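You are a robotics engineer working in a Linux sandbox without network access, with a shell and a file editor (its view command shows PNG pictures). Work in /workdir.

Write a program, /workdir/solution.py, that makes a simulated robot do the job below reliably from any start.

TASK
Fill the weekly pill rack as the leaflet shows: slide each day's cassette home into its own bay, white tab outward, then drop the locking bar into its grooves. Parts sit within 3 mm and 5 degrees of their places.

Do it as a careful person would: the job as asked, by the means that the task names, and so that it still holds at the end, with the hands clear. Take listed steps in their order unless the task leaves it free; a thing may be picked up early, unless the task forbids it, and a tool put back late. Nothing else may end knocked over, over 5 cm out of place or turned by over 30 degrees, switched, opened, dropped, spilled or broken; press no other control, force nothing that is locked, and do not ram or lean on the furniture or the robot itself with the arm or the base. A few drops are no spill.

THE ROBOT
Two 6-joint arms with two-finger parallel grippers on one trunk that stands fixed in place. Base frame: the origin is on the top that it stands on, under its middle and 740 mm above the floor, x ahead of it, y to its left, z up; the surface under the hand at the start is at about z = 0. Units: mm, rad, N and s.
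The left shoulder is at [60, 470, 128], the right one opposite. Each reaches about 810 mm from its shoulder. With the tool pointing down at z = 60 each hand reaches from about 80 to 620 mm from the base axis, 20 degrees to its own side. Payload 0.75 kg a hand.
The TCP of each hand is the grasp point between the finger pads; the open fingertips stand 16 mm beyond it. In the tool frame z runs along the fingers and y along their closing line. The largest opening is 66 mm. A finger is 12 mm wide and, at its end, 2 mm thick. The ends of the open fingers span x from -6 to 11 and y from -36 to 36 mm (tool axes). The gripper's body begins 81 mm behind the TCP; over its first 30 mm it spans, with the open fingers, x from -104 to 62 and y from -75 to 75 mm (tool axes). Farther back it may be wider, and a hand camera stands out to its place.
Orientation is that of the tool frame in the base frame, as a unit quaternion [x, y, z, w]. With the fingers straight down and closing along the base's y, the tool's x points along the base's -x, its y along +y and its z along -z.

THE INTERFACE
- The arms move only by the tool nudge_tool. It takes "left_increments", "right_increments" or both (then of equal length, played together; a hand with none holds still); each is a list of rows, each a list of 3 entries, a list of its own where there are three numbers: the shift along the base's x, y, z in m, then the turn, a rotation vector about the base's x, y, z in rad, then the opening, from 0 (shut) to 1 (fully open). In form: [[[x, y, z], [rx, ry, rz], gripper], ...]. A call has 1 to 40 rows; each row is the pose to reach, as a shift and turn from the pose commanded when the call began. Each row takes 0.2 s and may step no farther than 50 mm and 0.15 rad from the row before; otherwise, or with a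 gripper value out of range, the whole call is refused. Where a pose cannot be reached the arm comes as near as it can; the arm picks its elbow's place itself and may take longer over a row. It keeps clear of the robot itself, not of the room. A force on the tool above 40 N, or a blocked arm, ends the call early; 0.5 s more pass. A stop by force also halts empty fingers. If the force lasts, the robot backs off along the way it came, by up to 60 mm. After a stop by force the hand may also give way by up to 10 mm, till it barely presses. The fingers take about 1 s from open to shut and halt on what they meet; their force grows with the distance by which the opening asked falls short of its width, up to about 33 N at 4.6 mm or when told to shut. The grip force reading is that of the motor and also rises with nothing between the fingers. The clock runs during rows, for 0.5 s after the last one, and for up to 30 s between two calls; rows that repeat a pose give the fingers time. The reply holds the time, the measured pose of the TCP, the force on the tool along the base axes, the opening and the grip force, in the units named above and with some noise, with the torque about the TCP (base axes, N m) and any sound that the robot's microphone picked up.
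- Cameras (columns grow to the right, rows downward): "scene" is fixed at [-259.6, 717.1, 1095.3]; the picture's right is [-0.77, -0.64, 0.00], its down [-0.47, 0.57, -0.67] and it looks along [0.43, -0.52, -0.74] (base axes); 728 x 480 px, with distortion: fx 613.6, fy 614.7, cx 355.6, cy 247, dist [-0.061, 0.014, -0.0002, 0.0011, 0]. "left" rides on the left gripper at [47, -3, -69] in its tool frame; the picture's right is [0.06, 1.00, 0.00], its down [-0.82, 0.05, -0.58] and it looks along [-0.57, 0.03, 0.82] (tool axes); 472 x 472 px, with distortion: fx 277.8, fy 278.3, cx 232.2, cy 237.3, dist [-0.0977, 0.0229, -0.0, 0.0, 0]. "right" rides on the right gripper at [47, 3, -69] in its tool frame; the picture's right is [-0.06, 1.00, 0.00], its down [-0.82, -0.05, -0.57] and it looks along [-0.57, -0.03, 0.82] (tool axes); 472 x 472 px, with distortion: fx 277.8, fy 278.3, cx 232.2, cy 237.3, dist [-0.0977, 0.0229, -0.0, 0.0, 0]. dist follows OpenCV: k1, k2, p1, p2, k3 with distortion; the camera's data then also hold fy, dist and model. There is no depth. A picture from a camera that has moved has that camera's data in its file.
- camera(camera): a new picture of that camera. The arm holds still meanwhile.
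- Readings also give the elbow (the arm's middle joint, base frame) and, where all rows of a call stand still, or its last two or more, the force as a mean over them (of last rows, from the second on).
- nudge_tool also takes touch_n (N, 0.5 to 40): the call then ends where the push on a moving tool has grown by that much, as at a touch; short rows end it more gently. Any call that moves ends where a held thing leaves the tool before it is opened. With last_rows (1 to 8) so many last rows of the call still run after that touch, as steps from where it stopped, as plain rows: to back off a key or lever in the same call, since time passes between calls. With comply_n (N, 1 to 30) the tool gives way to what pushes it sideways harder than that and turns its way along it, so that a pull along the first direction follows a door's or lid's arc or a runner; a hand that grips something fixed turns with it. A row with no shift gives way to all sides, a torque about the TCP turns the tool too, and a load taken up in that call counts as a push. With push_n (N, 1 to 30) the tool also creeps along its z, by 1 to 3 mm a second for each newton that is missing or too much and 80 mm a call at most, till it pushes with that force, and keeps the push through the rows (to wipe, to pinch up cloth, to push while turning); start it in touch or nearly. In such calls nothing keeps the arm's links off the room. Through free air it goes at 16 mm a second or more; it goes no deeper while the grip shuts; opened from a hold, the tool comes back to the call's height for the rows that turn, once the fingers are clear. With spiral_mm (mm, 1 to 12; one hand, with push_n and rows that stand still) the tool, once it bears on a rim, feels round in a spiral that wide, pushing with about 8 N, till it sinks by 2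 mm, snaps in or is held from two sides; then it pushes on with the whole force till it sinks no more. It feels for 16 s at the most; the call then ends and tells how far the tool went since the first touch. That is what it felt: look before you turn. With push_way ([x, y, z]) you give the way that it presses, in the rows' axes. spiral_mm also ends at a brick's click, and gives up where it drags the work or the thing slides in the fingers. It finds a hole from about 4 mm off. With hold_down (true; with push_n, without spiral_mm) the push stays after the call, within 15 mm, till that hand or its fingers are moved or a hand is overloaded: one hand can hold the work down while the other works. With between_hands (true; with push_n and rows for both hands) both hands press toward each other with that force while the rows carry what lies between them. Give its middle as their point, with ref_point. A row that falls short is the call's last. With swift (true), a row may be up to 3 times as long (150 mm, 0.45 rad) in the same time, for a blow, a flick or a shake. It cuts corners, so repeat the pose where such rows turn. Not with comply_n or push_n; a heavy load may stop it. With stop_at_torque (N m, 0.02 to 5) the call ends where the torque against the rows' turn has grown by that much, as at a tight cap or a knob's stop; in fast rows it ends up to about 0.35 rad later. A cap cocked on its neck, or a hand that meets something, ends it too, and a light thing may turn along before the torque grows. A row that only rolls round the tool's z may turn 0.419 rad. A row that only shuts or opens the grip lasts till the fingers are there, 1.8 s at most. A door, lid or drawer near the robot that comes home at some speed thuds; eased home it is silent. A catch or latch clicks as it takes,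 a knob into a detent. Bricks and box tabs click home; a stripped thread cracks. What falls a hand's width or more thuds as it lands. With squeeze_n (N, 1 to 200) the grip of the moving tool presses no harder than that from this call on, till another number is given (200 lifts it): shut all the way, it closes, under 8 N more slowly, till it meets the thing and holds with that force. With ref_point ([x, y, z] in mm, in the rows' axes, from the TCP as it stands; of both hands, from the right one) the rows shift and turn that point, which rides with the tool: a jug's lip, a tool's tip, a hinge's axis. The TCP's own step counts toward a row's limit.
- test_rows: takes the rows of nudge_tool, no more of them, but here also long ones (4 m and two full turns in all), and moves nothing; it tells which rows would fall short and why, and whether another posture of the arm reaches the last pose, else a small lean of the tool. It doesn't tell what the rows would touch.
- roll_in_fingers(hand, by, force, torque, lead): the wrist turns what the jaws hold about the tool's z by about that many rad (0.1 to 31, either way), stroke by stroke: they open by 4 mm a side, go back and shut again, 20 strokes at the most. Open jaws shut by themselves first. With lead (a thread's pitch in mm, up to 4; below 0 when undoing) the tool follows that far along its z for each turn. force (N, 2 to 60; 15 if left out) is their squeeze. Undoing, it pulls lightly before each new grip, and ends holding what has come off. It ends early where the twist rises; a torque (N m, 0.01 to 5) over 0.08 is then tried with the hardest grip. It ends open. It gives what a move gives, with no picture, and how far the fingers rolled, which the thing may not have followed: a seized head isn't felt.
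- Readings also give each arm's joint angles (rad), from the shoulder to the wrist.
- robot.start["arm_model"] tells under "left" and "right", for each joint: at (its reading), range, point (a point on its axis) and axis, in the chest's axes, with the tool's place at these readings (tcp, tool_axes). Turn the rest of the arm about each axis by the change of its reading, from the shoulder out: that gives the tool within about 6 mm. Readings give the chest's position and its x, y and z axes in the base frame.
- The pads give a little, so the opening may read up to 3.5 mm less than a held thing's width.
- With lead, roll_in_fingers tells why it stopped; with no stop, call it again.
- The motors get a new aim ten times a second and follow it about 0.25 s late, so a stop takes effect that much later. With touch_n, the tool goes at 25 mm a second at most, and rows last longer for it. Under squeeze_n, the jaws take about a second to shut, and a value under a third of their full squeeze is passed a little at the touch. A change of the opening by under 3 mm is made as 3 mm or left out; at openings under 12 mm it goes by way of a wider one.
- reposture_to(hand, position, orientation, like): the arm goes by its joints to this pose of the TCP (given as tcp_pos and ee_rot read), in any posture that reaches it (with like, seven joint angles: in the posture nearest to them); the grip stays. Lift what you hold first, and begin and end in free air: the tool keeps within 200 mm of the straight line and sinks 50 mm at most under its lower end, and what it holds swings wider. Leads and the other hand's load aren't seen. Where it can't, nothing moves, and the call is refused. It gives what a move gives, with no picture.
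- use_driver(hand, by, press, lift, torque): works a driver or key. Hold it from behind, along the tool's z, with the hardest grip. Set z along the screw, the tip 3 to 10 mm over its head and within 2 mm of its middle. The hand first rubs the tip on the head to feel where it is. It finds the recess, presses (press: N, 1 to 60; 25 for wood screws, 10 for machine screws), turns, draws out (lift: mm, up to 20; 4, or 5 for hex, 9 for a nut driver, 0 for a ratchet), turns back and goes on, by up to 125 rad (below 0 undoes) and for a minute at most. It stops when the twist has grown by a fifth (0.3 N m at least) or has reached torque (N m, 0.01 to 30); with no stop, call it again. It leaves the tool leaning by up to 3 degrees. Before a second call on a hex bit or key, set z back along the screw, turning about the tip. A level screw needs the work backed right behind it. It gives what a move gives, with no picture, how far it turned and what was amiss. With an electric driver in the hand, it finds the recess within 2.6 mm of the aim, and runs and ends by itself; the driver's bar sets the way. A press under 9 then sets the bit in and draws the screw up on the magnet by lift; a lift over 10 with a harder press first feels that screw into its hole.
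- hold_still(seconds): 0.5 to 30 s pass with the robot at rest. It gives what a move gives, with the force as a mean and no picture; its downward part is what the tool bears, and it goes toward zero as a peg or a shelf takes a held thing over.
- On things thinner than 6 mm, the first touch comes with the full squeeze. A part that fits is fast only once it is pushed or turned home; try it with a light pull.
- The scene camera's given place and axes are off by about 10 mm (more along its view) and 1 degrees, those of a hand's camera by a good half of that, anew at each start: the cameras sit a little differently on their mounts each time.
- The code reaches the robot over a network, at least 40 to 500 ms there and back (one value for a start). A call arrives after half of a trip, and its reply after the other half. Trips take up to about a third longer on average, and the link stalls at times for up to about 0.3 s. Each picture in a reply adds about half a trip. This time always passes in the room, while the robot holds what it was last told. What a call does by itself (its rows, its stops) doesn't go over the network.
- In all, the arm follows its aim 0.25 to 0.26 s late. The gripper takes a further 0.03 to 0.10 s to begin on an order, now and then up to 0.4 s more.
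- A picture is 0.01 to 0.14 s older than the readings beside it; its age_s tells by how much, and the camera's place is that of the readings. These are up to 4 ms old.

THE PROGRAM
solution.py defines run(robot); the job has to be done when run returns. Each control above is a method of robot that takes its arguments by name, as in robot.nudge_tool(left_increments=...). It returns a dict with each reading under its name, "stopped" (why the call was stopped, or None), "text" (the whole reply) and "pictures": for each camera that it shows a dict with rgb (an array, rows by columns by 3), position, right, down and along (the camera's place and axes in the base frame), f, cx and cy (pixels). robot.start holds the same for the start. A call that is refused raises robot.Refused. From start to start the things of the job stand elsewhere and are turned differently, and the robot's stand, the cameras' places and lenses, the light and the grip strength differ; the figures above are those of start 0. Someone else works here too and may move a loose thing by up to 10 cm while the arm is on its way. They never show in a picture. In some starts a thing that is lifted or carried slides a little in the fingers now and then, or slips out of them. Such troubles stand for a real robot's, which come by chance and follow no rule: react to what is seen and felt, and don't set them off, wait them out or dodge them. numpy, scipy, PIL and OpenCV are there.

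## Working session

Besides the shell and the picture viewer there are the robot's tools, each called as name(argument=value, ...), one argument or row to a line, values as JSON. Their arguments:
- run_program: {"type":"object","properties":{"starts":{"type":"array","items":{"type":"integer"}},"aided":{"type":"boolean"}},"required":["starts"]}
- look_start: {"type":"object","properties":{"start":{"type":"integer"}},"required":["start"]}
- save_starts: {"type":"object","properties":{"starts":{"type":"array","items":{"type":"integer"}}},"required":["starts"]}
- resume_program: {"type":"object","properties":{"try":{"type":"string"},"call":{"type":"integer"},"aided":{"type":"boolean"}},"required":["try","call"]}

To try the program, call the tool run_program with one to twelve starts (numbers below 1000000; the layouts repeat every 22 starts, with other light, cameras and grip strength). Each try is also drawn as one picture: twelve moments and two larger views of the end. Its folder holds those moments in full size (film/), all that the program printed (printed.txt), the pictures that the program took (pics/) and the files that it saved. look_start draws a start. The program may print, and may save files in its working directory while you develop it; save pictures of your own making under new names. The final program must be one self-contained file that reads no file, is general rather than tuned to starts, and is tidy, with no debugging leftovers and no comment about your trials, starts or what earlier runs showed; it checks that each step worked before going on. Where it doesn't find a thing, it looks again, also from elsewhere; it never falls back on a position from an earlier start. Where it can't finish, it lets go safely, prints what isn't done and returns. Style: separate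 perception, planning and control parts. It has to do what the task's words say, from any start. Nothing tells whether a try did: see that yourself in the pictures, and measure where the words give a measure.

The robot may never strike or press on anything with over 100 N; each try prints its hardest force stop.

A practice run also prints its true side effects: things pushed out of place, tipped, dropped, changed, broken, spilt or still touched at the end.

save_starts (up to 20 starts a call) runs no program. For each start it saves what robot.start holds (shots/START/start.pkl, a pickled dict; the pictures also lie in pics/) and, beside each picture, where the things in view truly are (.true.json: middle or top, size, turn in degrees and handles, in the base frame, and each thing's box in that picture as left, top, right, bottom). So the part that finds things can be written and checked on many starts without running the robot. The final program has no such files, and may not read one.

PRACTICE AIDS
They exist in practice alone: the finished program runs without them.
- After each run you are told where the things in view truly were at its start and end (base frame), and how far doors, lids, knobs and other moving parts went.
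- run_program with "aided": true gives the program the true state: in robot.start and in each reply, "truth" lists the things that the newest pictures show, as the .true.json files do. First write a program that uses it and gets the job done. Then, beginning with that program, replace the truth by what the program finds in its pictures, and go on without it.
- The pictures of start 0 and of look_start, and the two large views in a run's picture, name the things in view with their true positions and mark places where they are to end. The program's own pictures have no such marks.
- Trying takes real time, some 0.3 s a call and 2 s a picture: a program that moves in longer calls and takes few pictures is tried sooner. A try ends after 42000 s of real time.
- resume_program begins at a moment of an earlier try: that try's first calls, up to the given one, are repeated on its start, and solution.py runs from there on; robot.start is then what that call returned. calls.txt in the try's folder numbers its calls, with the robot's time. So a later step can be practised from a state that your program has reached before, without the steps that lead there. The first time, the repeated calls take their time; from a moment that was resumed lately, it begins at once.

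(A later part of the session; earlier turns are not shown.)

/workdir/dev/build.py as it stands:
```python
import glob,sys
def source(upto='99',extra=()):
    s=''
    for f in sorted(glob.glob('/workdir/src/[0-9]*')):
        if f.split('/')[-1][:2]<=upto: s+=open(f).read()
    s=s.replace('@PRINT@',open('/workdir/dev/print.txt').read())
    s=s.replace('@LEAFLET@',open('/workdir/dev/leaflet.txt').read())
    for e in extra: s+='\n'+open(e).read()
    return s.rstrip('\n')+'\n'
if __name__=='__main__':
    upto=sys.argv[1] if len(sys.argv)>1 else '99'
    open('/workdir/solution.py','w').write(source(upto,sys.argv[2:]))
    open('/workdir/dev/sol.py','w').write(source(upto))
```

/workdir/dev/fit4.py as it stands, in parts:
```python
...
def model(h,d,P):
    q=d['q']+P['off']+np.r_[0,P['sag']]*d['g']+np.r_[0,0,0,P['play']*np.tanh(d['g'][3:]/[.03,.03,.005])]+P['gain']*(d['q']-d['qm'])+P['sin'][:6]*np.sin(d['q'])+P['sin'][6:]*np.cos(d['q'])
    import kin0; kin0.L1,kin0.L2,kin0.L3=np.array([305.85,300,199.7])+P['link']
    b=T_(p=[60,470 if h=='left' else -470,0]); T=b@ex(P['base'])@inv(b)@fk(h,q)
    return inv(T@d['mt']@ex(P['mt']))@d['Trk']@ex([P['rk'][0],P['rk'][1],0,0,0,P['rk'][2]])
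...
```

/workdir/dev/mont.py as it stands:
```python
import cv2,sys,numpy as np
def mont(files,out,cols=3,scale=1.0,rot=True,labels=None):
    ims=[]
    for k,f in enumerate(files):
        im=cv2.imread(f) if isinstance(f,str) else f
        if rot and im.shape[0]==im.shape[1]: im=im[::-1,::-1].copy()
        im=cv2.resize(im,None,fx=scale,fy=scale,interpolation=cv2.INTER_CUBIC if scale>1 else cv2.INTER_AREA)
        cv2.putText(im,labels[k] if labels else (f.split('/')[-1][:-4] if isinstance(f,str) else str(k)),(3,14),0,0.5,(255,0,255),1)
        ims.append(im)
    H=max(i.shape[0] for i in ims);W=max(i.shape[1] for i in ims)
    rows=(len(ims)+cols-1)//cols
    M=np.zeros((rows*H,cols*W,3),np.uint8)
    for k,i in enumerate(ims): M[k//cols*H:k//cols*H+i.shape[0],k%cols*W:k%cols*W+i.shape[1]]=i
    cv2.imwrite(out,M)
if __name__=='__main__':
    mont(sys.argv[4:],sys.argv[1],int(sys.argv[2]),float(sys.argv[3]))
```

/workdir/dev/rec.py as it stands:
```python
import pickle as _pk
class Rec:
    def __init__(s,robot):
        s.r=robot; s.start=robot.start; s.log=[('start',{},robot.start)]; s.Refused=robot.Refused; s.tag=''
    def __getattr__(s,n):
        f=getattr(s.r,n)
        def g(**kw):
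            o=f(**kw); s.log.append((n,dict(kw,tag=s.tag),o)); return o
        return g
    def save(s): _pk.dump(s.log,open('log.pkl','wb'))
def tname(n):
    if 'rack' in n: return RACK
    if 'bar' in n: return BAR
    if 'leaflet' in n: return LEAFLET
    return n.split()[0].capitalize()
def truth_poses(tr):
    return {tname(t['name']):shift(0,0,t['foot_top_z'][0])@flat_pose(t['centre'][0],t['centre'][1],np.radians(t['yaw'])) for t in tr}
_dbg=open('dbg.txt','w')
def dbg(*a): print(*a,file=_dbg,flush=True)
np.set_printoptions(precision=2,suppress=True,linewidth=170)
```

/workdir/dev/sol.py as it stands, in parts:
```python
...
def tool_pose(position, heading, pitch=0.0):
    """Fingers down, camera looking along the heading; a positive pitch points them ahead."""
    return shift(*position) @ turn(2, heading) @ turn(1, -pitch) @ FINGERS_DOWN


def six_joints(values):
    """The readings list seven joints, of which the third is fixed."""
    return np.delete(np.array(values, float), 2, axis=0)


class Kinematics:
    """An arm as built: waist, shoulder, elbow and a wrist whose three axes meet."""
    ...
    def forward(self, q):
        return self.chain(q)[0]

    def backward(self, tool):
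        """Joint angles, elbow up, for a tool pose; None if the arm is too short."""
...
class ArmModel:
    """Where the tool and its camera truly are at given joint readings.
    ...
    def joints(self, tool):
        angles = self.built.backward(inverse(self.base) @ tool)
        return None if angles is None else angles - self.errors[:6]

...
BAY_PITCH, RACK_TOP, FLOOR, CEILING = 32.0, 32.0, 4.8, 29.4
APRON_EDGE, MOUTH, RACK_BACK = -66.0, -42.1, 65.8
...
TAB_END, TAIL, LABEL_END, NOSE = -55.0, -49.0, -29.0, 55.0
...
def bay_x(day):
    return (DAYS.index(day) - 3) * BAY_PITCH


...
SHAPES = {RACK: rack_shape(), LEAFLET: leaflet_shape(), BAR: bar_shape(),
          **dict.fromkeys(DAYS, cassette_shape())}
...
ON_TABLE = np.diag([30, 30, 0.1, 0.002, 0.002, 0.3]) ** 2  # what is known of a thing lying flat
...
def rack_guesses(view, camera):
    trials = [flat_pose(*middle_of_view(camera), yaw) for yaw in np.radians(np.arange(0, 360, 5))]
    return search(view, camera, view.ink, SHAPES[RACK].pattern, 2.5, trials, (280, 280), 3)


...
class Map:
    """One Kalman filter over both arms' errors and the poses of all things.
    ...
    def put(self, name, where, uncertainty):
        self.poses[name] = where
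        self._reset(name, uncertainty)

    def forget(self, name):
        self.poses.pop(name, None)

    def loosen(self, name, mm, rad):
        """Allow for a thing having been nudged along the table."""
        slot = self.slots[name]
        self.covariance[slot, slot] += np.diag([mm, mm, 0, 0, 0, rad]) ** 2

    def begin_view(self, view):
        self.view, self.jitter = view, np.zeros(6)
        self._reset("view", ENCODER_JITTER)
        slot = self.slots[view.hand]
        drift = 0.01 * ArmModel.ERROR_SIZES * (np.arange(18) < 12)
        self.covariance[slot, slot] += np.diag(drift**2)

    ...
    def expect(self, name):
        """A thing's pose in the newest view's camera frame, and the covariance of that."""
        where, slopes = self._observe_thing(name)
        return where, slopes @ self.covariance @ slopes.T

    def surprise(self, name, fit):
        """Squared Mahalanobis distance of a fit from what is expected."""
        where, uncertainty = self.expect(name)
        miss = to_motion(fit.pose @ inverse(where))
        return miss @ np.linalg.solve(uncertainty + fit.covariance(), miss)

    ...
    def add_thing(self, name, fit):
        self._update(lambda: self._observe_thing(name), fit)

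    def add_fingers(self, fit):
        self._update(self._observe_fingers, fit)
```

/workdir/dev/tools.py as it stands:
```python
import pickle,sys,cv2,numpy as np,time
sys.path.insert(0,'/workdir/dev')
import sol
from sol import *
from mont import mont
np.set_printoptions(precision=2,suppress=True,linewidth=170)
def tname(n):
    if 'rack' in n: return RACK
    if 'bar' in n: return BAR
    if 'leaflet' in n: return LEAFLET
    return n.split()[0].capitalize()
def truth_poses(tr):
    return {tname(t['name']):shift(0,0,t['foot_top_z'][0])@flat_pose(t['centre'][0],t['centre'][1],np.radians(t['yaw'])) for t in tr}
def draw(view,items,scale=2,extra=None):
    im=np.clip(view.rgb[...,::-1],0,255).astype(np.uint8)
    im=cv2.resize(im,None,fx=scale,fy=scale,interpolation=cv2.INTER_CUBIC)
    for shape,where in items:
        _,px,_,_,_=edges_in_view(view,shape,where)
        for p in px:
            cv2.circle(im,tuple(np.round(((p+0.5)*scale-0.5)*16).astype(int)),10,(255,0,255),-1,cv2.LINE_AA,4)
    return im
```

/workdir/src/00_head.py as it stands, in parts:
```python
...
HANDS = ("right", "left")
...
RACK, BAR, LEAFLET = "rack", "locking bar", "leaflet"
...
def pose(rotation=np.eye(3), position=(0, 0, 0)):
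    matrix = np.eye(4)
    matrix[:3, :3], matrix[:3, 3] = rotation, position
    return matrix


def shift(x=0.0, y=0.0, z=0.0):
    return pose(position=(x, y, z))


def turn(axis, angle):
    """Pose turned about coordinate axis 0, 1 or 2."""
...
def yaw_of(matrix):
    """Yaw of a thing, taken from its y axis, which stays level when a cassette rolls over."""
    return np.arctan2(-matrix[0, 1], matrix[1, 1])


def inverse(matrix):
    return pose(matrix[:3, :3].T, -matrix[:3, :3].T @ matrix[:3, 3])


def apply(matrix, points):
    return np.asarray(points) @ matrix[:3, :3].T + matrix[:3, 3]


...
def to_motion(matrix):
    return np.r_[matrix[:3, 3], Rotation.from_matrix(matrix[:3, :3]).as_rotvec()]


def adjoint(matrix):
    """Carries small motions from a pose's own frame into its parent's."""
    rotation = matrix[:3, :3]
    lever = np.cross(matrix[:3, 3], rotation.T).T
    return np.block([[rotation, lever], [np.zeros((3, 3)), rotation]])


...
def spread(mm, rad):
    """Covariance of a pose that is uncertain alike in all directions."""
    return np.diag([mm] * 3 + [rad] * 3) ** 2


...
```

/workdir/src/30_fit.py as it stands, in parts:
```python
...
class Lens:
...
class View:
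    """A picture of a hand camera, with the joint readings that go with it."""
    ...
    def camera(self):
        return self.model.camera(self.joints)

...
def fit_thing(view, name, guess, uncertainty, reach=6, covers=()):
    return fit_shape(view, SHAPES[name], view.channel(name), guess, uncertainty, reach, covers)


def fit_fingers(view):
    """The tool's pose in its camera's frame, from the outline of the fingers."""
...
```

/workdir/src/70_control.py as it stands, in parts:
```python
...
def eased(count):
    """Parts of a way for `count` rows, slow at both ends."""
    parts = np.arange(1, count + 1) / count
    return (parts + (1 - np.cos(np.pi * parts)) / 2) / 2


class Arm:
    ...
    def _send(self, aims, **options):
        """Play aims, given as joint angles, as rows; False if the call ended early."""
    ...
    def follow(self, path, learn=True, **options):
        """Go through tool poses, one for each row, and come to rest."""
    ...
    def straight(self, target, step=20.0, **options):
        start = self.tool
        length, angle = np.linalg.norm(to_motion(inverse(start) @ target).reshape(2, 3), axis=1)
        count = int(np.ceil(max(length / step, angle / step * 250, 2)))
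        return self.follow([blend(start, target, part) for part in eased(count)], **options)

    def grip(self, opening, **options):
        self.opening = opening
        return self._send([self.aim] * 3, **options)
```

```bash
cd /workdir && cat > src/60_plan.py <<'E'
# ======================================================================================
# Planning
# ======================================================================================


def swing(model, start, end, part):
    """A pose on the way from one tool pose to another, going round the shoulder."""
    first, last = model.joints(start), model.joints(end)
    tool = model.tool(first + part * (last - first))
    foot = model.base[:3, 3] * 0 + model.built.shoulder
    radii = [np.linalg.norm((p[:3, 3] - foot)[:2]) for p in (start, end, tool)]
    tool[:2, 3] = foot[:2] + (tool[:3, 3] - foot)[:2] * np.interp(part, (0, 1), radii[:2]) / radii[2]
    tool[2, 3] = np.interp(part, (0, 1), (start[2, 3], end[2, 3]))
    return tool


E
cat > dev/e4.py <<'E'
def run(robot):
    robot=Rec(robot)
    try: _run(robot)
    finally: robot.save()
def _run(robot):
    st=robot.start
    lens=Lens(st['pictures']['right']); M={h:ArmModel(st,h) for h in HANDS}; mp=Map(M)
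    A={h:Arm(robot,h,M[h]) for h in HANDS}
    T=truth_poses(st['truth'])
    def look(a,names,tag,reach=10):
        robot.tag=tag
        v=View(a.hand,lens,a.model,robot.camera(camera=a.hand)['pictures'][a.hand],a.width); mp.begin_view(v); F={}
        for n in names:
            g,U=mp.expect(n); f=fit_thing(v,n,g,4*U+spread(1,.01),reach,[(a.in_hand,SHAPES[a.held].boxes)] if a.held else ())
            if n!=RACK: f.roughness=1.0
            ok=f.likeness>.85 if n==RACK else f.matched>.5
            dbg(tag,n,'%.2f %.2f %.2f'%(f.seen,f.matched,f.likeness),round(mp.surprise(n,f),1),to_motion(inverse(g)@f.pose)*[1,1,1,1e3,1e3,1e3])
            if ok: mp.add_thing(n,f)
            F[n]=f
        return v,F
    def go(a,t):
        s=a.tool; d=np.linalg.norm(s[:3,3]-t[:3,3]); q=np.abs(a.model.joints(t)-a.joints).max()
        n=int(max(3,d/28,q/.09)); a.follow([swing(a.model,s,t,p) for p in eased(n)])
    def settle(a,t,n=4):
        for i in range(n):
            e=to_motion(inverse(t)@a.tool); dq=(a.model.joints(t)-a.joints)*1e3
            dbg('   settle',i,e*[1,1,1,1e3,1e3,1e3],dq.round(0),a.sense)
            if np.abs(dq).max()<1.6: break
            a.straight(t)
    for h in HANDS:
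        a=A[h]
        for w in (66,30):
            a.grip(w); robot.tag='fing'
            v=View(h,lens,a.model,robot.camera(camera=h)['pictures'][h],a.width); mp.begin_view(v); mp.add_fingers(fit_fingers(v))
        a.grip(66)
    R=T[RACK]; a=A['right']; yaw=yaw_of(R)+np.pi/2
    go(A['left'],tool_pose((250,400,250),0))
    go(a,tool_pose(apply(R,[0,-30,170]),yaw))
    v=View('right',lens,a.model,robot.camera(camera='right')['pictures']['right'],66); mp.begin_view(v)
    fs=[fit_thing(v,RACK,inverse(v.camera)@g,spread(10,.06),10) for g in rack_guesses(v,v.camera)]
    dbg([round(f.likeness,2) for f in fs]); f=max(fs,key=lambda f:f.likeness); mp.put(RACK,R,ON_TABLE); mp.add_thing(RACK,f)
    for p,hd,pt in (((0,-100,100),0,0),((90,-60,70),0,-.3),((100,-55,55),-.8,-.3),((70,-55,55),-1.5,0),((122,-45,50),.3,-.4),((150,-55,50),1.2,-.2),((-110,-55,55),0,-.25),((-75,-55,55),1.5,0)):
        try: go(a,tool_pose(apply(mp.poses[RACK],p),yaw+hd,pt)); look(a,[RACK],'post')
        except Trouble as e: dbg(e)
    D='Friday'; mp.put(D,mp.poses[RACK]@inverse(R)@T[D],ON_TABLE*[.1,.1,1,1,1,.02])
    go(a,tool_pose(apply(mp.poses[RACK],[0,-20,140]),yaw))
    for p,hd,pt in (((0,-20,150),0,0),((-20,0,70),-1.57,0),((10,0,70),1.57,0),((0,-30,60),.7,.3),((0,20,70),2.3,0),((0,-80,45),0,.4),((0,-15,100),0,-.3),((0,-15,62),0,0)):
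        go(a,tool_pose(apply(mp.poses[D],p),yaw_of(mp.poses[D])+np.pi/2+hd,pt)); look(a,[D],'cas',20 if p[2]>100 else 8)
    G=tool_pose((0,-15,22),np.pi/2)
    a.opening=48; a.straight(mp.poses[D]@G,10); settle(a,mp.poses[D]@G); look(a,[D],'pre',4)
    settle(a,mp.poses[D]@G); look(a,[D],'pre',4)
    a.grip(0,squeeze_n=15); dbg('width',a.width); v,F=look(a,[D],'grip',4)
    a.held=D; a.in_hand=inverse(mp.camera())@mp.poses[D]; C0=mp.poses[D]; mp.forget(D)
    def held(v):
        f=fit_thing(v,D,a.in_hand,adjoint(a.in_hand)@np.diag([.3,2,1,.03,.005,.005])**2@adjoint(a.in_hand).T,4)
        dbg('  held %.2f %.2f'%(f.seen,f.matched),to_motion(inverse(a.in_hand)@f.pose)*[1,1,1,1e3,1e3,1e3]); return f.pose
    def tool_for(c): return c@inverse(a.model.mount@a.in_hand)
    a.straight(shift(z=45)@a.tool); v,F=look(a,[],'lift'); held(v)
    def want(gap,z): return shift(bay_x(D),MOUTH-gap,FLOOR+z)@turn(0,-.012)@shift(0,-NOSE)
    go(a,tool_for(mp.poses[RACK]@want(25,40))); v,F=look(a,[RACK],'hover'); held(v)
    for gap,z in ((12,4),(12,1),(3,1),(3,1),(-8,1),(-35,1)):
        t=tool_for(mp.poses[RACK]@want(gap,z)); a.straight(t,6)
        if gap>0: settle(a,t)
        v,F=look(a,[RACK],'in%d'%gap,4); c=held(v)
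        dbg('  nose',to_motion(inverse(F[RACK].pose)@c@shift(0,NOSE))*[1,1,1,1e3,1e3,1e3]-[bay_x(D),MOUTH,FLOOR,0,0,0],robot.log[-2][2]['right_ft_force'])
    a.grip(38); a.held=None; a.straight(shift(z=40)@a.tool); look(a,[RACK],'rel')
    a.opening=0
    def pusher(y,z): return mp.poses[RACK]@tool_pose((bay_x(D),y,z),np.pi/2,.3)@shift(1,0,-16)
    y0=MOUTH+35-110
    go(a,pusher(y0-10,50)); a.straight(pusher(y0-10,8.5),10); settle(a,pusher(y0-10,8.5)); look(a,[RACK],'push0')
    R0=mp.poses[RACK].copy()
    for y in (-80,-55,-50,-47,-44,-40):
        mp.poses[RACK]=R0.copy(); ok=a.straight(pusher(y,8.5),6); o=robot.log[-1][2]
        dbg('push',y,ok,apply(inverse(R0)@a.tool,[-1,0,16]),o['right_ft_force'],o['text'][-150:].replace('\n',' ') if 'sound' in o['text'] else '')
        mp.loosen(RACK,3,.02); look(a,[RACK],'push%d'%y); dbg('  rack',to_motion(inverse(R0)@mp.poses[RACK]))
    a.straight(pusher(-75,12)); a.opening=66
    for p,hd,pt in (((32,-90,60),0,0),((32,-100,45),0,.4),((32,-50,80),0,-.3),((20,-60,55),-1,0)):
        go(a,tool_pose(apply(mp.poses[RACK],p),yaw+hd,pt)); look(a,[RACK],'home')
    go(a,tool_pose((250,-300,150),0)); go(a,tool_pose((250,-450,200),0))
    a=A['left']
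    go(a,tool_pose(apply(R,[-110,-30,170]),yaw-.8))
    v=View('left',lens,a.model,robot.camera(camera='left')['pictures']['left'],66); mp.begin_view(v)
    fs=[fit_thing(v,RACK,inverse(v.camera)@g,spread(10,.06),10) for g in rack_guesses(v,v.camera)]
    dbg([round(f.likeness,2) for f in fs]); mp.add_thing(RACK,max(fs,key=lambda f:f.likeness))
    for p,hd,pt in (((-90,-60,90),0,0),((-150,0,100),-1.5,.2),((-130,40,150),-2.2,0),((-200,-50,200),-1,.3)):
        go(a,tool_pose(apply(mp.poses[RACK],p),yaw+hd,pt)); look(a,[RACK],'rack')
    B=mp.poses[RACK]@inverse(R)@T[BAR]
    for p,hd,pt in (((0,-20,170),0,0),((0,-10,85),0,0),((0,-50,70),0,.4),((-30,-10,85),-.8,0),((20,-10,85),.8,0),((-60,0,80),-1.57,.2),((-110,-10,60),0,0),((110,-10,60),0,0),((0,0,80),0,-.3)):
        go(a,tool_pose(apply(B,p),yaw_of(B)+np.pi/2+hd,pt)); look(a,[],'bar')
    _pk.dump(({h:M[h].errors for h in HANDS},mp.poses,R0,C0,B),open('state.pkl','wb'))
E
python dev/build.py 70 dev/rec.py dev/e4.py
```

```text
(no output)
```

run_program(
  starts=[1],
  aided=true,
)

```text
start 1: the program ran to its end; ended at 236 s after 152 calls; force stops 0; side effects: none; picture: runs/006_start1/film.png
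truly, at the start (base frame, mm): weekly pill rack middle [255.0, -124.0, 16.0], turned -96.0 degrees; monday pill cassette middle [444.0, -27.0, 11.0], turned 132.0 degrees; tuesday pill cassette middle [185.0, 275.0, 11.0], turned -53.0 degrees; wednesday pill cassette middle [173.0, -328.0, 11.0], turned -177.0 degrees; thursday pill cassette middle [309.0, 44.0, 11.0], turned 88.0 degrees; friday pill cassette middle [288.0, -345.0, 11.0], turned -90.0 degrees; saturday pill cassette middle [340.0, 134.0, 11.0], turned -145.0 degrees; sunday pill cassette middle [456.0, -282.0, 11.0], turned -175.0 degrees; locking bar middle [446.0, 155.0, 22.0], turned -102.0 degrees; leaflet middle [624.0, -116.0, 133.0], turned -92.0 degrees
truly, at the end (base frame, mm): weekly pill rack middle [343.0, -50.0, 16.0], turned -82.0 degrees; monday pill cassette middle [456.0, -24.0, 11.0], turned 139.0 degrees; tuesday pill cassette middle [185.0, 275.0, 11.0], turned -53.0 degrees; wednesday pill cassette middle [173.0, -328.0, 11.0], turned -177.0 degrees; thursday pill cassette middle [322.0, 91.0, 11.0], turned 92.0 degrees; friday pill cassette middle [263.0, -153.0, 16.0], turned -89.0 degrees; saturday pill cassette middle [341.0, 152.0, 11.0], turned -132.0 degrees; sunday pill cassette middle [456.0, -282.0, 11.0], turned -175.0 degrees; locking bar middle [446.0, 155.0, 22.0], turned -102.0 degrees; leaflet middle [624.0, -116.0, 133.0], turned -92.0 degrees
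```

```bash
cd /workdir && cut -c1-150 runs/006_start1/dbg.txt | head -120
```

```text
[np.float32(0.99), np.float32(0.51), np.float32(0.34)]
post rack 0.60 0.87 0.99 1.1 [ 1.38  0.81  0.46  2.83 -2.13 -1.17]
post rack 0.49 0.84 0.99 0.9 [ 0.23  1.35  0.27  1.33 -1.85 -1.44]
post rack 0.48 0.81 0.99 1.3 [ 0.6  -0.22 -0.17 -2.35 -2.18 -2.08]
post rack 0.38 0.71 0.99 1.9 [-0.54 -0.02  0.9   4.08  4.6   1.26]
post rack 0.28 0.74 0.99 15.3 [ 0.43 -1.11  0.2   0.34 -0.79 -6.9 ]
post rack 0.59 0.63 0.99 7.1 [-0.08 -0.34  0.29  2.53  1.49 -5.55]
post rack 0.42 0.08 0.10 190.2 [  1.05 -11.7   -0.53 -31.17   8.36 -56.  ]
post rack 0.38 0.15 0.02 1106.6 [   3.46   -5.92   -0.27  -19.37  -15.17 -119.05]
cas Friday 1.00 0.73 0.00 0.1 [ 0.39 -1.03 -0.17  0.89  0.49 12.67]
cas Friday 0.78 0.83 0.00 0.7 [ -0.62   0.72  -0.07   7.78 -11.29   1.83]
cas Friday 0.89 0.85 0.00 6.7 [-1.23  2.11 -2.52  3.49 11.34 -2.62]
cas Friday 0.80 0.81 0.00 1.4 [ 0.56 -0.59 -0.99  5.12  6.86 -1.32]
cas Friday 0.91 0.82 0.00 3.3 [-0.76  2.15 -0.23  3.72  4.97 -1.69]
cas Friday 1.00 0.87 0.00 2.7 [-0.11  1.97  0.24 19.91  0.74  1.56]
cas Friday 1.00 0.81 0.00 0.5 [ 0.14 -0.41  0.66  5.33 -1.34 -1.34]
cas Friday 1.00 0.86 0.00 3.4 [ 0.17  2.22 -0.72 -0.43  0.93 -0.41]
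   settle 0 [ 2.01 -2.65  0.44  2.88  6.72  3.57] [ 6.  3. -6. -1. -5.  3.] [-1.  1.  1.  1. -1.  1.]
   settle 1 [-1.38  0.9  -0.62 -5.38  2.1   6.4 ] [ 4. -3.  6. -8. -3.  3.] [ 1.  1. -1.  1. -1.  1.]
   settle 2 [ 0.67 -0.44 -0.13 -0.78  3.01 -3.05] [ 2.  1. -1. -3. -3.  7.] [ 1. -1.  1. -1. -1.  1.]
   settle 3 [  1.18  -0.82   1.53   8.38   0.27 -12.08] [-5. -3. -4. 10.  2.  0.] [ 1.  1.  1. -1. -1.  1.]
pre Friday 1.00 0.82 0.00 2.1 [-0.16  1.55 -0.35 -4.74  0.69 -0.23]
   settle 0 [-1.66  1.39 -2.92 -5.05 -3.83  7.57] [ 0.  5.  7. -4. -7. -5.] [-1. -1. -1.  1.  1.  1.]
   settle 1 [ 2.3  -1.22  1.   -1.99  0.18 -3.09] [  1.   5. -11.  -3.   6.   6.] [-1.  1.  1. -1. -1. -1.]
   settle 2 [-1.68  0.84  0.7   3.23  0.75 -1.25] [-2. -9.  7.  3. -1. -3.] [ 1.  1. -1. -1.  1.  1.]
   settle 3 [-0.25 -0.49 -0.76  2.46  2.32  3.14] [ 1.  0.  3.  1. -7. -3.] [-1. -1.  1.  1.  1. -1.]
pre Friday 1.00 0.81 0.00 1.9 [ 0.18  1.43 -0.4  -4.62  0.59 -0.6 ]
width 27.3
grip Friday 0.87 0.80 0.00 6.4 [ -1.49   1.32  -0.37  -0.8    5.48 -14.8 ]
  held 0.87 0.79 [ -1.06   0.92  -0.29   0.42  -2.95 -10.31]
hover rack 0.09 0.61 0.31 54.4 [ -2.58   4.14   2.67  -4.73  47.16 -14.38]
  held 0.87 0.83 [ -1.16   0.6   -1.17 -35.73  -3.13  -7.42]
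   settle 0 [ 2.69 -1.77 -0.08 -1.43 -0.04 10.47] [ -7.   7.  -9.  -0.   4. -18.] [-1.  1.  1.  1. -1. -1.]
   settle 1 [-0.2   0.51 -0.04  3.15  2.94  2.29] [ 2. -3.  5. -3. -5.  1.] [-1.  1. -1.  1.  1. -1.]
   settle 2 [-1.33  0.55  0.16 -6.95 -4.1  -4.01] [ 2.  2. -3.  4.  9.  3.] [ 1. -1.  1. -1. -1.  1.]
   settle 3 [-0.22 -0.47 -0.    4.25  2.29 -0.32] [ 2. -1.  2. -2. -5.  3.] [ 1.  1. -1.  1.  1.  1.]
in12 rack 0.14 0.11 -0.11 1.0 [-0.28 -0.25  0.05 -5.32  1.25 -1.36]
  held 0.87 0.12 [-0.08  1.33  0.65  9.86  0.3  -3.83]
  nose [ 0.82 -9.34  5.42  8.06  1.77 -1.18] [1.6, 7.2, -2.7]
   settle 0 [ 1.64 -0.69 -0.67  0.99  4.17  2.61] [-2.  3. -2. -5. -3. -2.] [ 1.  1.  1.  1. -1. -1.]
   settle 1 [ 0.09  2.6  -1.44 -5.18 -2.22 -6.76] [-2. -1.  7.  2. -1.  3.] [-1.  1. -1. -1. -1. -1.]
   settle 2 [-0.69  0.97 -0.03 -3.   -3.52 -0.99] [-0. -1.  1.  4.  3. -2.] [-1.  1.  1.  1. -1.  1.]
   settle 3 [ 0.09 -1.68  1.13  5.15  3.12  5.41] [ 2. -1. -4. -3. -1. -2.] [-1.  1.  1.  1.  1. -1.]
in12 rack 0.16 0.11 0.22 23.5 [ -0.83   3.3   -0.3  -17.78   5.97   5.21]
  held 0.87 0.16 [-0.03  1.41  0.66  6.63 -0.17 -2.68]
  nose [  0.89 -13.95   2.1   15.51  -5.48  -2.11] [-0.9, -5.6, 2.0]
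   settle 0 [ 0.69 -0.47 -0.63  1.45  5.69  0.83] [ 1.  2.  0. -7. -4.  5.] [-1.  1. -1.  1.  1. -1.]
   settle 1 [-0.28  1.39  0.72 -5.9   1.2  -1.61] [ 1. -2.  0. -3.  8.  5.] [ 1.  1. -1. -1. -1.  1.]
   settle 2 [-0.78 -0.31  0.05  1.66 -1.45 -0.74] [ 1. -0.  0.  2. -1.  1.] [ 1. -1. -1. -1.  1.  1.]
   settle 3 [-0.41  1.33 -0.66 -3.8   0.82  6.73] [ 1. -0.  3. -2.  1. -4.] [ 1. -1. -1.  1. -1.  1.]
in3 rack 0.14 0.20 -0.07 3.5 [-0.29 -1.64  0.2   3.38 -0.38  8.2 ]
  held 0.87 0.14 [-0.1   1.43  0.6  18.61 -0.33 -3.48]
  nose [  1.71  -0.06   2.74   3.3   -0.48 -11.96] [2.8, 5.8, -1.9]
   settle 0 [ 0.28 -0.58 -1.1   4.36  0.62 -1.52] [-1.  2.  2.  0. -8.  1.] [ 1.  1. -1. -1.  1. -1.]
   settle 1 [-0.61 -0.08  0.73  2.06 -3.76 -4.6 ] [-1. -2.  0.  5.  1.  1.] [ 1.  1.  1. -1. -1. -1.]
   settle 2 [ 1.21 -0.17 -0.15 -0.82  1.33 -2.25] [-3.  2. -2. -2.  1.  1.] [ 1. -1.  1.  1. -1. -1.]
   settle 3 [-0.22  1.77 -0.42 -5.83 -5.05 -5.62] [-3. -0.  2.  5.  5. -0.] [-1.  1. -1. -1. -1. -1.]
in3 rack 0.15 0.26 -0.09 21.8 [  0.28  -1.91   0.32 -17.21 -13.64  15.62]
  held 0.87 0.17 [-0.12  1.29  0.59 44.56  0.2  -6.72]
  nose [  2.07  -1.23   2.35  44.7    5.2  -27.05] [-0.9, -0.8, 2.3]
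in-8 rack 0.14 0.10 -0.05 9.3 [ -0.27  -0.19  -0.43 -14.54   5.47   6.13]
  held 0.87 0.16 [-0.07  1.33  0.56 23.66  0.38 -4.36]
  nose [ -1.06   9.73   3.55  29.74   3.47 -13.13] [-3.0, -5.2, 1.2]
in-35 rack 0.21 0.08 -0.19 15.0 [ -0.75   0.92   0.13 -13.87  17.43  -1.67]
  held 0.87 0.15 [-0.05  1.36  0.61 38.17  0.14 -5.51]
  nose [  0.47  32.58   4.16  35.68 -13.25  -2.97] [-2.9, -5.2, -0.1]
rel rack 0.38 0.03 -0.01 324.5 [ -1.12  10.47  -6.27 -70.55  28.01 -12.77]
   settle 0 [ 0.03 -3.05  1.83 11.16  0.14 -7.49] [ 1. -2. -5. -2. -4.  8.] [-1.  1.  1. -1. -1.  1.]
   settle 1 [ 0.11  2.82 -1.31 -7.06  1.1   5.23] [-1. -1.  7. -0.  1. -4.] [ 1. -1. -1. -1. -1.  1.]
   settle 2 [ 0.36 -2.31  1.13  6.56 -4.05 -2.69] [-3. -1. -5.  4. -3. -4.] [ 1. -1.  1. -1.  1. -1.]
   settle 3 [ 1.2   1.2  -0.85 -2.15  2.51  4.27] [-3. -1.  4. -3. -1. -4.] [-1. -1. -1.  1. -1. -1.]
push0 rack 0.02 0.20 0.69 3.6 [ 0.11  0.64  1.52 12.71 -2.37  0.18]
push -80 True [ 30.62 -80.15   7.33] [-1.4, -2.5, 0.6] 
push-80 rack 0.15 0.09 0.09 29.8 [ -1.56   5.31  -5.64 -30.37   0.49  61.66]
  rack [0. 0. 0. 0. 0. 0.]
push -55 True [ 33.23 -56.71   7.18] [-2.8, -3.7, 0.1] 
push-55 rack 0.21 0.00 0.36 16.9 [  0.04  -8.18   1.15   0.48   1.25 153.54]
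  rack [0. 0. 0. 0. 0. 0.]
push -50 True [ 32.72 -49.63   8.82] [-2.8, -4.2, 1.1] 
push-50 rack 0.25 0.02 0.50 4.7 [ 1.69 -3.43  2.38 12.57  3.36 18.2 ]
  rack [0. 0. 0. 0. 0. 0.]
push -47 True [ 31.38 -47.05   9.96] [-2.1, -5.3, 1.4] 
push-47 rack 0.20 0.02 0.06 223.7 [  1.78 -18.36  11.27  84.59 -17.77  -4.88]
  rack [0. 0. 0. 0. 0. 0.]
push -44 True [ 30.63 -45.17   8.94] [-3.8, -4.6, 2.6] 
push-44 rack 0.24 0.02 0.34 9.3 [  2.54   1.2    2.38  19.84  -7.48 -65.66]
  rack [0. 0. 0. 0. 0. 0.]
push -40 True [ 33.45 -39.81   7.59] [-1.0, 1.0, 4.1] 
push-40 rack 0.28 0.02 0.40 113.6 [  0.91  13.44  -9.01 -15.68 -29.13 166.3 ]
  rack [0. 0. 0. 0. 0. 0.]
home rack 0.41 0.05 0.02 257.5 [ -3.5    6.64  -4.3  -94.87  26.5   33.36]
home rack 0.41 0.11 -0.10 102.5 [ -2.54   1.85  -1.54 -97.87  43.18  66.75]
home rack 0.62 0.04 0.06 87.2 [-4.59  0.77 -1.19 34.67 72.42 39.45]
home rack 0.60 0.03 -0.01 269.4 [  2.33  -0.38  -6.64 -98.13 -47.91 -33.7 ]
[np.float32(0.98), np.float32(0.54), np.float32(0.41)]
rack rack 0.53 0.37 0.26 69.2 [-4.9  -0.36 -2.95  3.5  12.53 39.05]
rack rack 0.95 0.40 0.30 54.4 [-3.9  -8.35 -0.68 10.21 35.63  3.03]
rack rack 0.94 0.07 0.49 96.6 [  12.62  -13.66   -4.39 -106.03  -12.08   12.82]
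rack rack 0.62 0.73 0.97 23.0 [-13.16 -11.51  -0.12  36.34  17.72   7.04]
```

View /workdir/runs/006_start1/film.png

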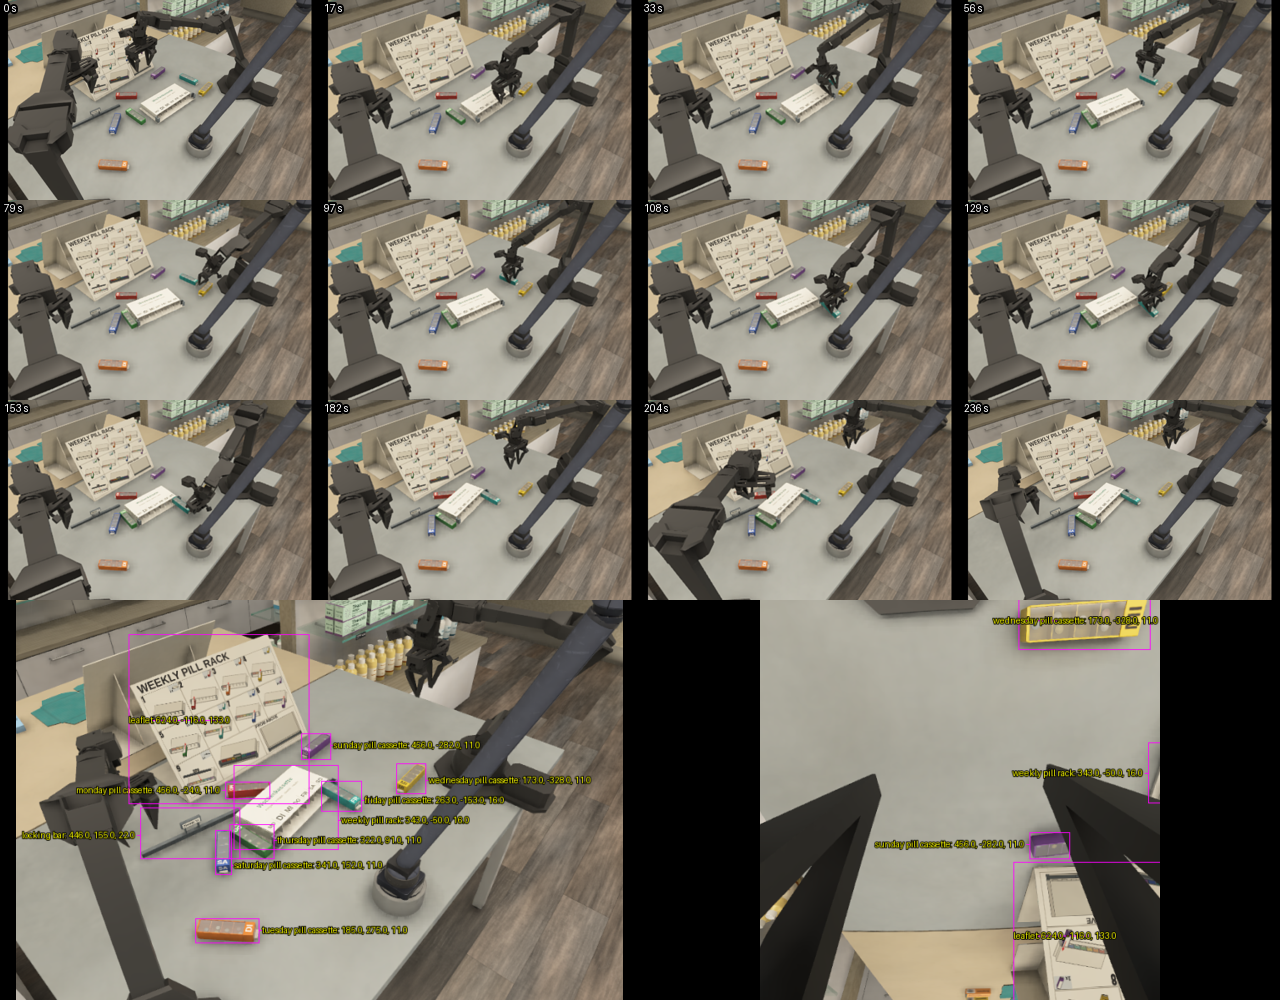

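```bash
cd /workdir/dev && cat > t6.py <<'E'
from tools import *
import sys
L=pickle.load(open(sys.argv[1],'rb'))
st=L[0][2]; h='right'; K=Kinematics(st,h)
aim=K.forward(six_joints(st[h+'_joint angles'])); rec=[]
for n,kw,o in L:
    if n=='nudge_tool' and h+'_increments' in kw:
        C=[]
        for r in kw[h+'_increments']:
            p=pose(Rotation.from_rotvec(r[1]).as_matrix()@aim[:3,:3],aim[:3,3]+np.array(r[0])*1000); C.append(K.backward(p))
        aim=p; rec.append((np.array(C),six_joints(o[h+'_joint angles']),kw['tag']))
pickle.dump(rec,open('/tmp/rec.pkl','wb'))
for j in range(6):
    print('joint',j,end=': ')
    for i in range(24,52):
        C,a,tag=rec[i]; c0,a0=rec[i-1][0][-1],rec[i-1][1]
        if len(C)<=5: print('%+.0f/%+.0f/%+.0f'%((C[-1,j]-c0[j])*1e3,(a[j]-a0[j])*1e3,(C[-1,j]-a[j])*1e3),end=' ')
        else: print('|%+.0f'%((C[-1,j]-a[j])*1e3),end=' ')
    print()
E
python t6.py ../runs/006_start1/log.pkl; cat e3.py
```

```text
joint 0: +2/+7/+13 -14/-6/+5 -0/-1/+6 +10/+3/+13 -11/-3/+6 +10/+3/+13 +0/+2/+11 +2/+0/+13 |-3 |-19 -7/-9/-17 +11/+0/-6 +2/+0/-4 +2/+0/-2 +2/+4/-5 -11/+0/-16 -2/-2/-16 +0/-2/-14 +11/+4/-7 -38/-30/-15 +10/+0/-4 +1/+0/-3 +1/+0/-1 +1/+0/-0 +1/+2/-1 +0/+0/-1 +0/+2/-3 -12/+0/-14 
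joint 1: +19/+4/+41 -21/-7/+28 +23/+0/+51 +5/+14/+42 -27/-9/+24 +0/-2/+26 +0/+0/+26 -112/-105/+20 |+27 |+34 +7/+10/+30 -21/-5/+14 +20/+3/+31 -19/-1/+13 +24/+3/+34 +3/+4/+33 +0/+0/+33 -0/+0/+33 +0/+0/+33 +3/+1/+34 +2/+4/+32 -20/-2/+14 +0/+0/+14 +0/-2/+16 +20/+0/+35 +2/+4/+33 -20/-4/+16 +20/+2/+34 
joint 2: +0/+3/-6 -20/-12/-14 +23/+18/-9 -27/-18/-18 +23/+4/+1 +3/+7/-3 +0/+0/-3 -86/-79/-10 |-13 |-6 -25/-14/-18 +21/+8/-5 -19/-5/-19 +18/+5/-6 +0/+2/-8 -18/-9/-17 +23/+6/+1 +1/+5/-3 -20/+0/-22 -9/-9/-22 +0/+0/-22 +0/+0/-22 +0/-3/-19 +19/+8/-8 -21/-7/-21 +18/+2/-5 +0/+2/-7 -18/-4/-21 
joint 3: -3/-13/-11 +16/+14/-9 -10/-1/-18 -3/-6/-14 +9/+2/-7 +1/+4/-10 +0/+3/-13 +3/+4/-14 |+12 |+18 -0/+3/+15 -9/-7/+13 +10/+6/+17 -8/-7/+16 +11/+10/+17 -11/-7/+13 +8/-2/+23 +4/+7/+19 -9/-7/+17 +10/+11/+17 -13/-4/+8 -3/-5/+10 +8/+4/+14 -8/-2/+8 -0/+0/+8 +0/-5/+13 +11/+7/+17 -8/-7/+17 
joint 4: -3/-5/-22 +8/+9/-22 -13/-13/-22 +12/+7/-17 +0/+6/-23 -13/-16/-19 +0/+0/-19 +188/+187/-18 |-11 |-13 +10/+9/-12 -11/-14/-9 +15/+14/-8 -11/-9/-10 -6/-3/-13 -3/-2/-14 -1/-4/-11 +9/+4/-6 -7/-4/-10 +11/+9/-8 -10/-12/-6 +14/+9/-2 -7/-2/-7 +0/-2/-5 +9/+11/-7 -14/-9/-13 +0/+0/-13 -0/-4/-9 
joint 5: +7/+7/+22 -0/+4/+18 -11/-11/+18 +12/+9/+21 -9/+0/+13 -3/-9/+19 +0/+6/+13 +6/+1/+18 |-8 |-32 -18/-19/-30 +7/-2/-21 +3/+0/-17 +3/+5/-19 -8/+0/-26 -2/-5/-23 +9/+5/-19 -8/+0/-26 -2/-3/-25 -25/-30/-20 +11/+0/-9 +5/+4/-9 +0/+5/-14 -10/-5/-19 +0/+0/-19 +0/+0/-19 +0/+0/-19 +0/+1/-20 
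def run(robot):
    x=X(robot); h='right'
    x.move(h,[230,-130,120],tool(0),show=False)
    for k in range(4): x.move(h,show=False)
    p=x.cp[h].copy()
    for ax in range(3):
        for sg,n in ((1,10),(-1,20),(1,10)):
            for k in range(n):
                p[ax]+=sg*1.5; x.move(h,p.copy(),show=False)
    R=x.cR[h]
    for ax in range(3):
        for sg,n in ((1,6),(-1,12),(1,6)):
            for k in range(n):
                R=Rot.from_rotvec(np.eye(3)[ax]*sg*0.008).as_matrix()@R; x.move(h,R=R,show=False)
    x.save()
```

```bash
cd /workdir && cat > dev/e5.py <<'E'
class Arm2(Arm):
    ramp=1; gain=1; thr=1.0; rest=2
    def follow(self,path,learn=True,**o):
        aims=[];reached=self.joints.copy()
        if not hasattr(self,'lead'): self.lead=np.zeros(6)
        for tool in path:
            wanted=self.model.joints(tool)
            moves=np.abs(wanted-reached)>self.thr*1e-3
            self.sense=np.where(moves,np.sign(wanted-reached),self.sense); reached=np.where(moves,wanted,reached)
            lim=2*self.PLAY/self.ramp
            self.lead=self.lead+np.clip(self.sense*self.PLAY-self.lead,-lim,lim)
            aims.append(self.model.built.forward(reached+self.bias+self.lead))
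        for k in range(self.ramp):
            d=np.clip(self.sense*self.PLAY-self.lead,-lim,lim)
            if np.abs(d).max()<1e-9: break
            self.lead=self.lead+d; aims.append(self.model.built.forward(reached+self.bias+self.lead))
        self._send(aims+aims[-1:]*self.rest)
        self.bias+=self.gain*(reached-self.joints)
def run(robot):
    robot=Rec(robot); st=robot.start; h='right'
    a=Arm2(robot,h,ArmModel(st,h))
    V=[([4.5,9,8,3,3,3],4,1,1,2),([5,8.5,5.5,1.5,1.5,3],1,.7,1.5,2),([5,9,7,2,2,3],3,.6,1.5,2),([4,7,5,1,1,2],2,.6,1.2,2),([5,9,7,2,2,3],3,.6,1.5,5),([0]*6,1,1,1,2)]
    for P,a.ramp,a.gain,a.thr,a.rest in V:
        a.PLAY=np.array(P)*1e-3; rng=np.random.default_rng(0); E=[]
        for c in ((300,-100,150),(200,-250,150)):
            t=tool_pose(c,0); s=a.tool; a.follow([swing(a.model,s,t,p) for p in eased(12)])
            for k in range(5):
                t=tool_pose(np.array(c)+rng.normal(0,10,3),rng.normal(0,.05)); e=[]
                for i in range(4):
                    a.straight(t,8); e.append(np.linalg.norm((inverse(t)@a.tool@shift(-70))[:3,3]+[70,0,0]))
                E.append(e)
        E=np.array(E); print(P,a.ramp,a.gain,np.sqrt((E**2).mean(0)),np.median(E.min(1)).round(2))
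    robot.save()
E
python dev/build.py 70 dev/rec.py dev/e5.py
```

```text
(no output)
```

run_program(
  starts=[1,3,35],
  aided=true,
)

```text
start 1: the program ran to its end; ended at 455 s after 252 calls; force stops 0; side effects: none; picture: runs/007_start1/film.png
truly, at the start (base frame, mm): weekly pill rack middle [255.0, -124.0, 16.0], turned -96.0 degrees; monday pill cassette middle [444.0, -27.0, 11.0], turned 132.0 degrees; tuesday pill cassette middle [185.0, 275.0, 11.0], turned -53.0 degrees; wednesday pill cassette middle [173.0, -328.0, 11.0], turned -177.0 degrees; thursday pill cassette middle [309.0, 44.0, 11.0], turned 88.0 degrees; friday pill cassette middle [288.0, -345.0, 11.0], turned -90.0 degrees; saturday pill cassette middle [340.0, 134.0, 11.0], turned -145.0 degrees; sunday pill cassette middle [456.0, -282.0, 11.0], turned -175.0 degrees; locking bar middle [446.0, 155.0, 22.0], turned -102.0 degrees; leaflet middle [624.0, -116.0, 133.0], turned -92.0 degrees
truly, at the end (base frame, mm): weekly pill rack middle [255.0, -124.0, 16.0], turned -96.0 degrees; monday pill cassette middle [444.0, -27.0, 11.0], turned 132.0 degrees; tuesday pill cassette middle [185.0, 275.0, 11.0], turned -53.0 degrees; wednesday pill cassette middle [173.0, -328.0, 11.0], turned -177.0 degrees; thursday pill cassette middle [309.0, 44.0, 11.0], turned 88.0 degrees; friday pill cassette middle [288.0, -345.0, 11.0], turned -90.0 degrees; saturday pill cassette middle [340.0, 134.0, 11.0], turned -145.0 degrees; sunday pill cassette middle [456.0, -282.0, 11.0], turned -175.0 degrees; locking bar middle [446.0, 155.0, 22.0], turned -102.0 degrees
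[4.5, 9, 8, 3, 3, 3] 4 1 [2.19 2.78 2.24 2.06] 1.17
[5, 8.5, 5.5, 1.5, 1.5, 3] 1 0.7 [3.05 1.51 1.32 1.47] 0.69
[5, 9, 7, 2, 2, 3] 3 0.6 [2.01 1.64 1.77 1.97] 1.04
[4, 7, 5, 1, 1, 2] 2 0.6 [3.21 2.02 1.93 1.46] 1.01
[5, 9, 7, 2, 2, 3] 3 0.6 [2.45 1.83 1.28 1.92] 1.08
[0, 0, 0, 0, 0, 0] 1 1 [4.45 1.78 1.86 1.98] 1.13

start 3: the program ran to its end; ended at 447 s after 252 calls; force stops 0; side effects: none; picture: runs/007_start3/film.png
truly, at the start (base frame, mm): weekly pill rack middle [338.0, -90.0, 16.0], turned -88.0 degrees; monday pill cassette middle [455.0, -75.0, 11.0], turned -4.0 degrees; tuesday pill cassette middle [271.0, 117.0, 11.0], turned 88.0 degrees; wednesday pill cassette middle [181.0, -208.0, 11.0], turned -11.0 degrees; thursday pill cassette middle [116.0, -56.0, 11.0], turned 101.0 degrees; friday pill cassette middle [271.0, -369.0, 11.0], turned -33.0 degrees; saturday pill cassette middle [562.0, 113.0, 11.0], turned -157.0 degrees; sunday pill cassette middle [430.0, -339.0, 11.0], turned 143.0 degrees; locking bar middle [356.0, 192.0, 22.0], turned -90.0 degrees; leaflet middle [623.0, -176.0, 133.0], turned -88.0 degrees
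truly, at the end (base frame, mm): weekly pill rack middle [338.0, -90.0, 16.0], turned -88.0 degrees; monday pill cassette middle [455.0, -75.0, 11.0], turned -4.0 degrees; tuesday pill cassette middle [271.0, 117.0, 11.0], turned 88.0 degrees; wednesday pill cassette middle [181.0, -208.0, 11.0], turned -11.0 degrees; thursday pill cassette middle [116.0, -56.0, 11.0], turned 101.0 degrees; friday pill cassette middle [271.0, -369.0, 11.0], turned -33.0 degrees; saturday pill cassette middle [562.0, 113.0, 11.0], turned -157.0 degrees; sunday pill cassette middle [430.0, -339.0, 11.0], turned 143.0 degrees; locking bar middle [356.0, 192.0, 22.0], turned -90.0 degrees; leaflet middle [623.0, -176.0, 133.0], turned -88.0 degrees
[4.5, 9, 8, 3, 3, 3] 4 1 [2.39 2.38 2.31 2.49] 1.54
[5, 8.5, 5.5, 1.5, 1.5, 3] 1 0.7 [2.84 1.84 1.62 1.87] 1.2
[5, 9, 7, 2, 2, 3] 3 0.6 [2.31 1.73 2.08 1.88] 1.3
[4, 7, 5, 1, 1, 2] 2 0.6 [3.34 1.52 1.05 1.73] 0.84
[5, 9, 7, 2, 2, 3] 3 0.6 [3.24 1.61 1.8  1.34] 1.09
[0, 0, 0, 0, 0, 0] 1 1 [5.36 2.13 1.99 2.3 ] 1.27

start 35: the program ran to its end; ended at 446 s after 252 calls; force stops 0; side effects: none; picture: runs/007_start35/film.png
truly, at the start (base frame, mm): weekly pill rack middle [279.0, -45.0, 16.0], turned 134.0 degrees; monday pill cassette middle [284.0, -321.0, 11.0], turned 112.0 degrees; tuesday pill cassette middle [187.0, 243.0, 11.0], turned -10.0 degrees; wednesday pill cassette middle [167.0, -233.0, 11.0], turned -103.0 degrees; thursday pill cassette middle [563.0, 242.0, 11.0], turned -12.0 degrees; friday pill cassette middle [354.0, -482.0, 11.0], turned 162.0 degrees; saturday pill cassette middle [311.0, 201.0, 11.0], turned -79.0 degrees; sunday pill cassette middle [466.0, -385.0, 11.0], turned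 -113.0 degrees; locking bar middle [414.0, 274.0, 22.0], turned -90.0 degrees; leaflet middle [565.0, -60.0, 133.0], turned -82.0 degrees
truly, at the end (base frame, mm): weekly pill rack middle [279.0, -45.0, 16.0], turned 134.0 degrees; monday pill cassette middle [284.0, -321.0, 11.0], turned 112.0 degrees; tuesday pill cassette middle [187.0, 243.0, 11.0], turned -10.0 degrees; wednesday pill cassette middle [167.0, -233.0, 11.0], turned -103.0 degrees; thursday pill cassette middle [563.0, 242.0, 11.0], turned -12.0 degrees; friday pill cassette middle [354.0, -482.0, 11.0], turned 162.0 degrees; saturday pill cassette middle [311.0, 201.0, 11.0], turned -79.0 degrees; sunday pill cassette middle [466.0, -385.0, 11.0], turned -113.0 degrees; locking bar middle [414.0, 274.0, 22.0], turned -90.0 degrees; leaflet middle [565.0, -60.0, 133.0], turned -82.0 degrees
[4.5, 9, 8, 3, 3, 3] 4 1 [1.96 1.97 2.07 1.95] 1.14
[5, 8.5, 5.5, 1.5, 1.5, 3] 1 0.7 [2.76 1.37 1.65 1.5 ] 0.73
[5, 9, 7, 2, 2, 3] 3 0.6 [2.85 1.32 1.68 1.97] 0.84
[4, 7, 5, 1, 1, 2] 2 0.6 [3.03 1.41 1.13 0.88] 0.53
[5, 9, 7, 2, 2, 3] 3 0.6 [2.5  1.58 1.8  1.82] 0.79
[0, 0, 0, 0, 0, 0] 1 1 [4.67 1.6  1.64 1.89] 0.94
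```

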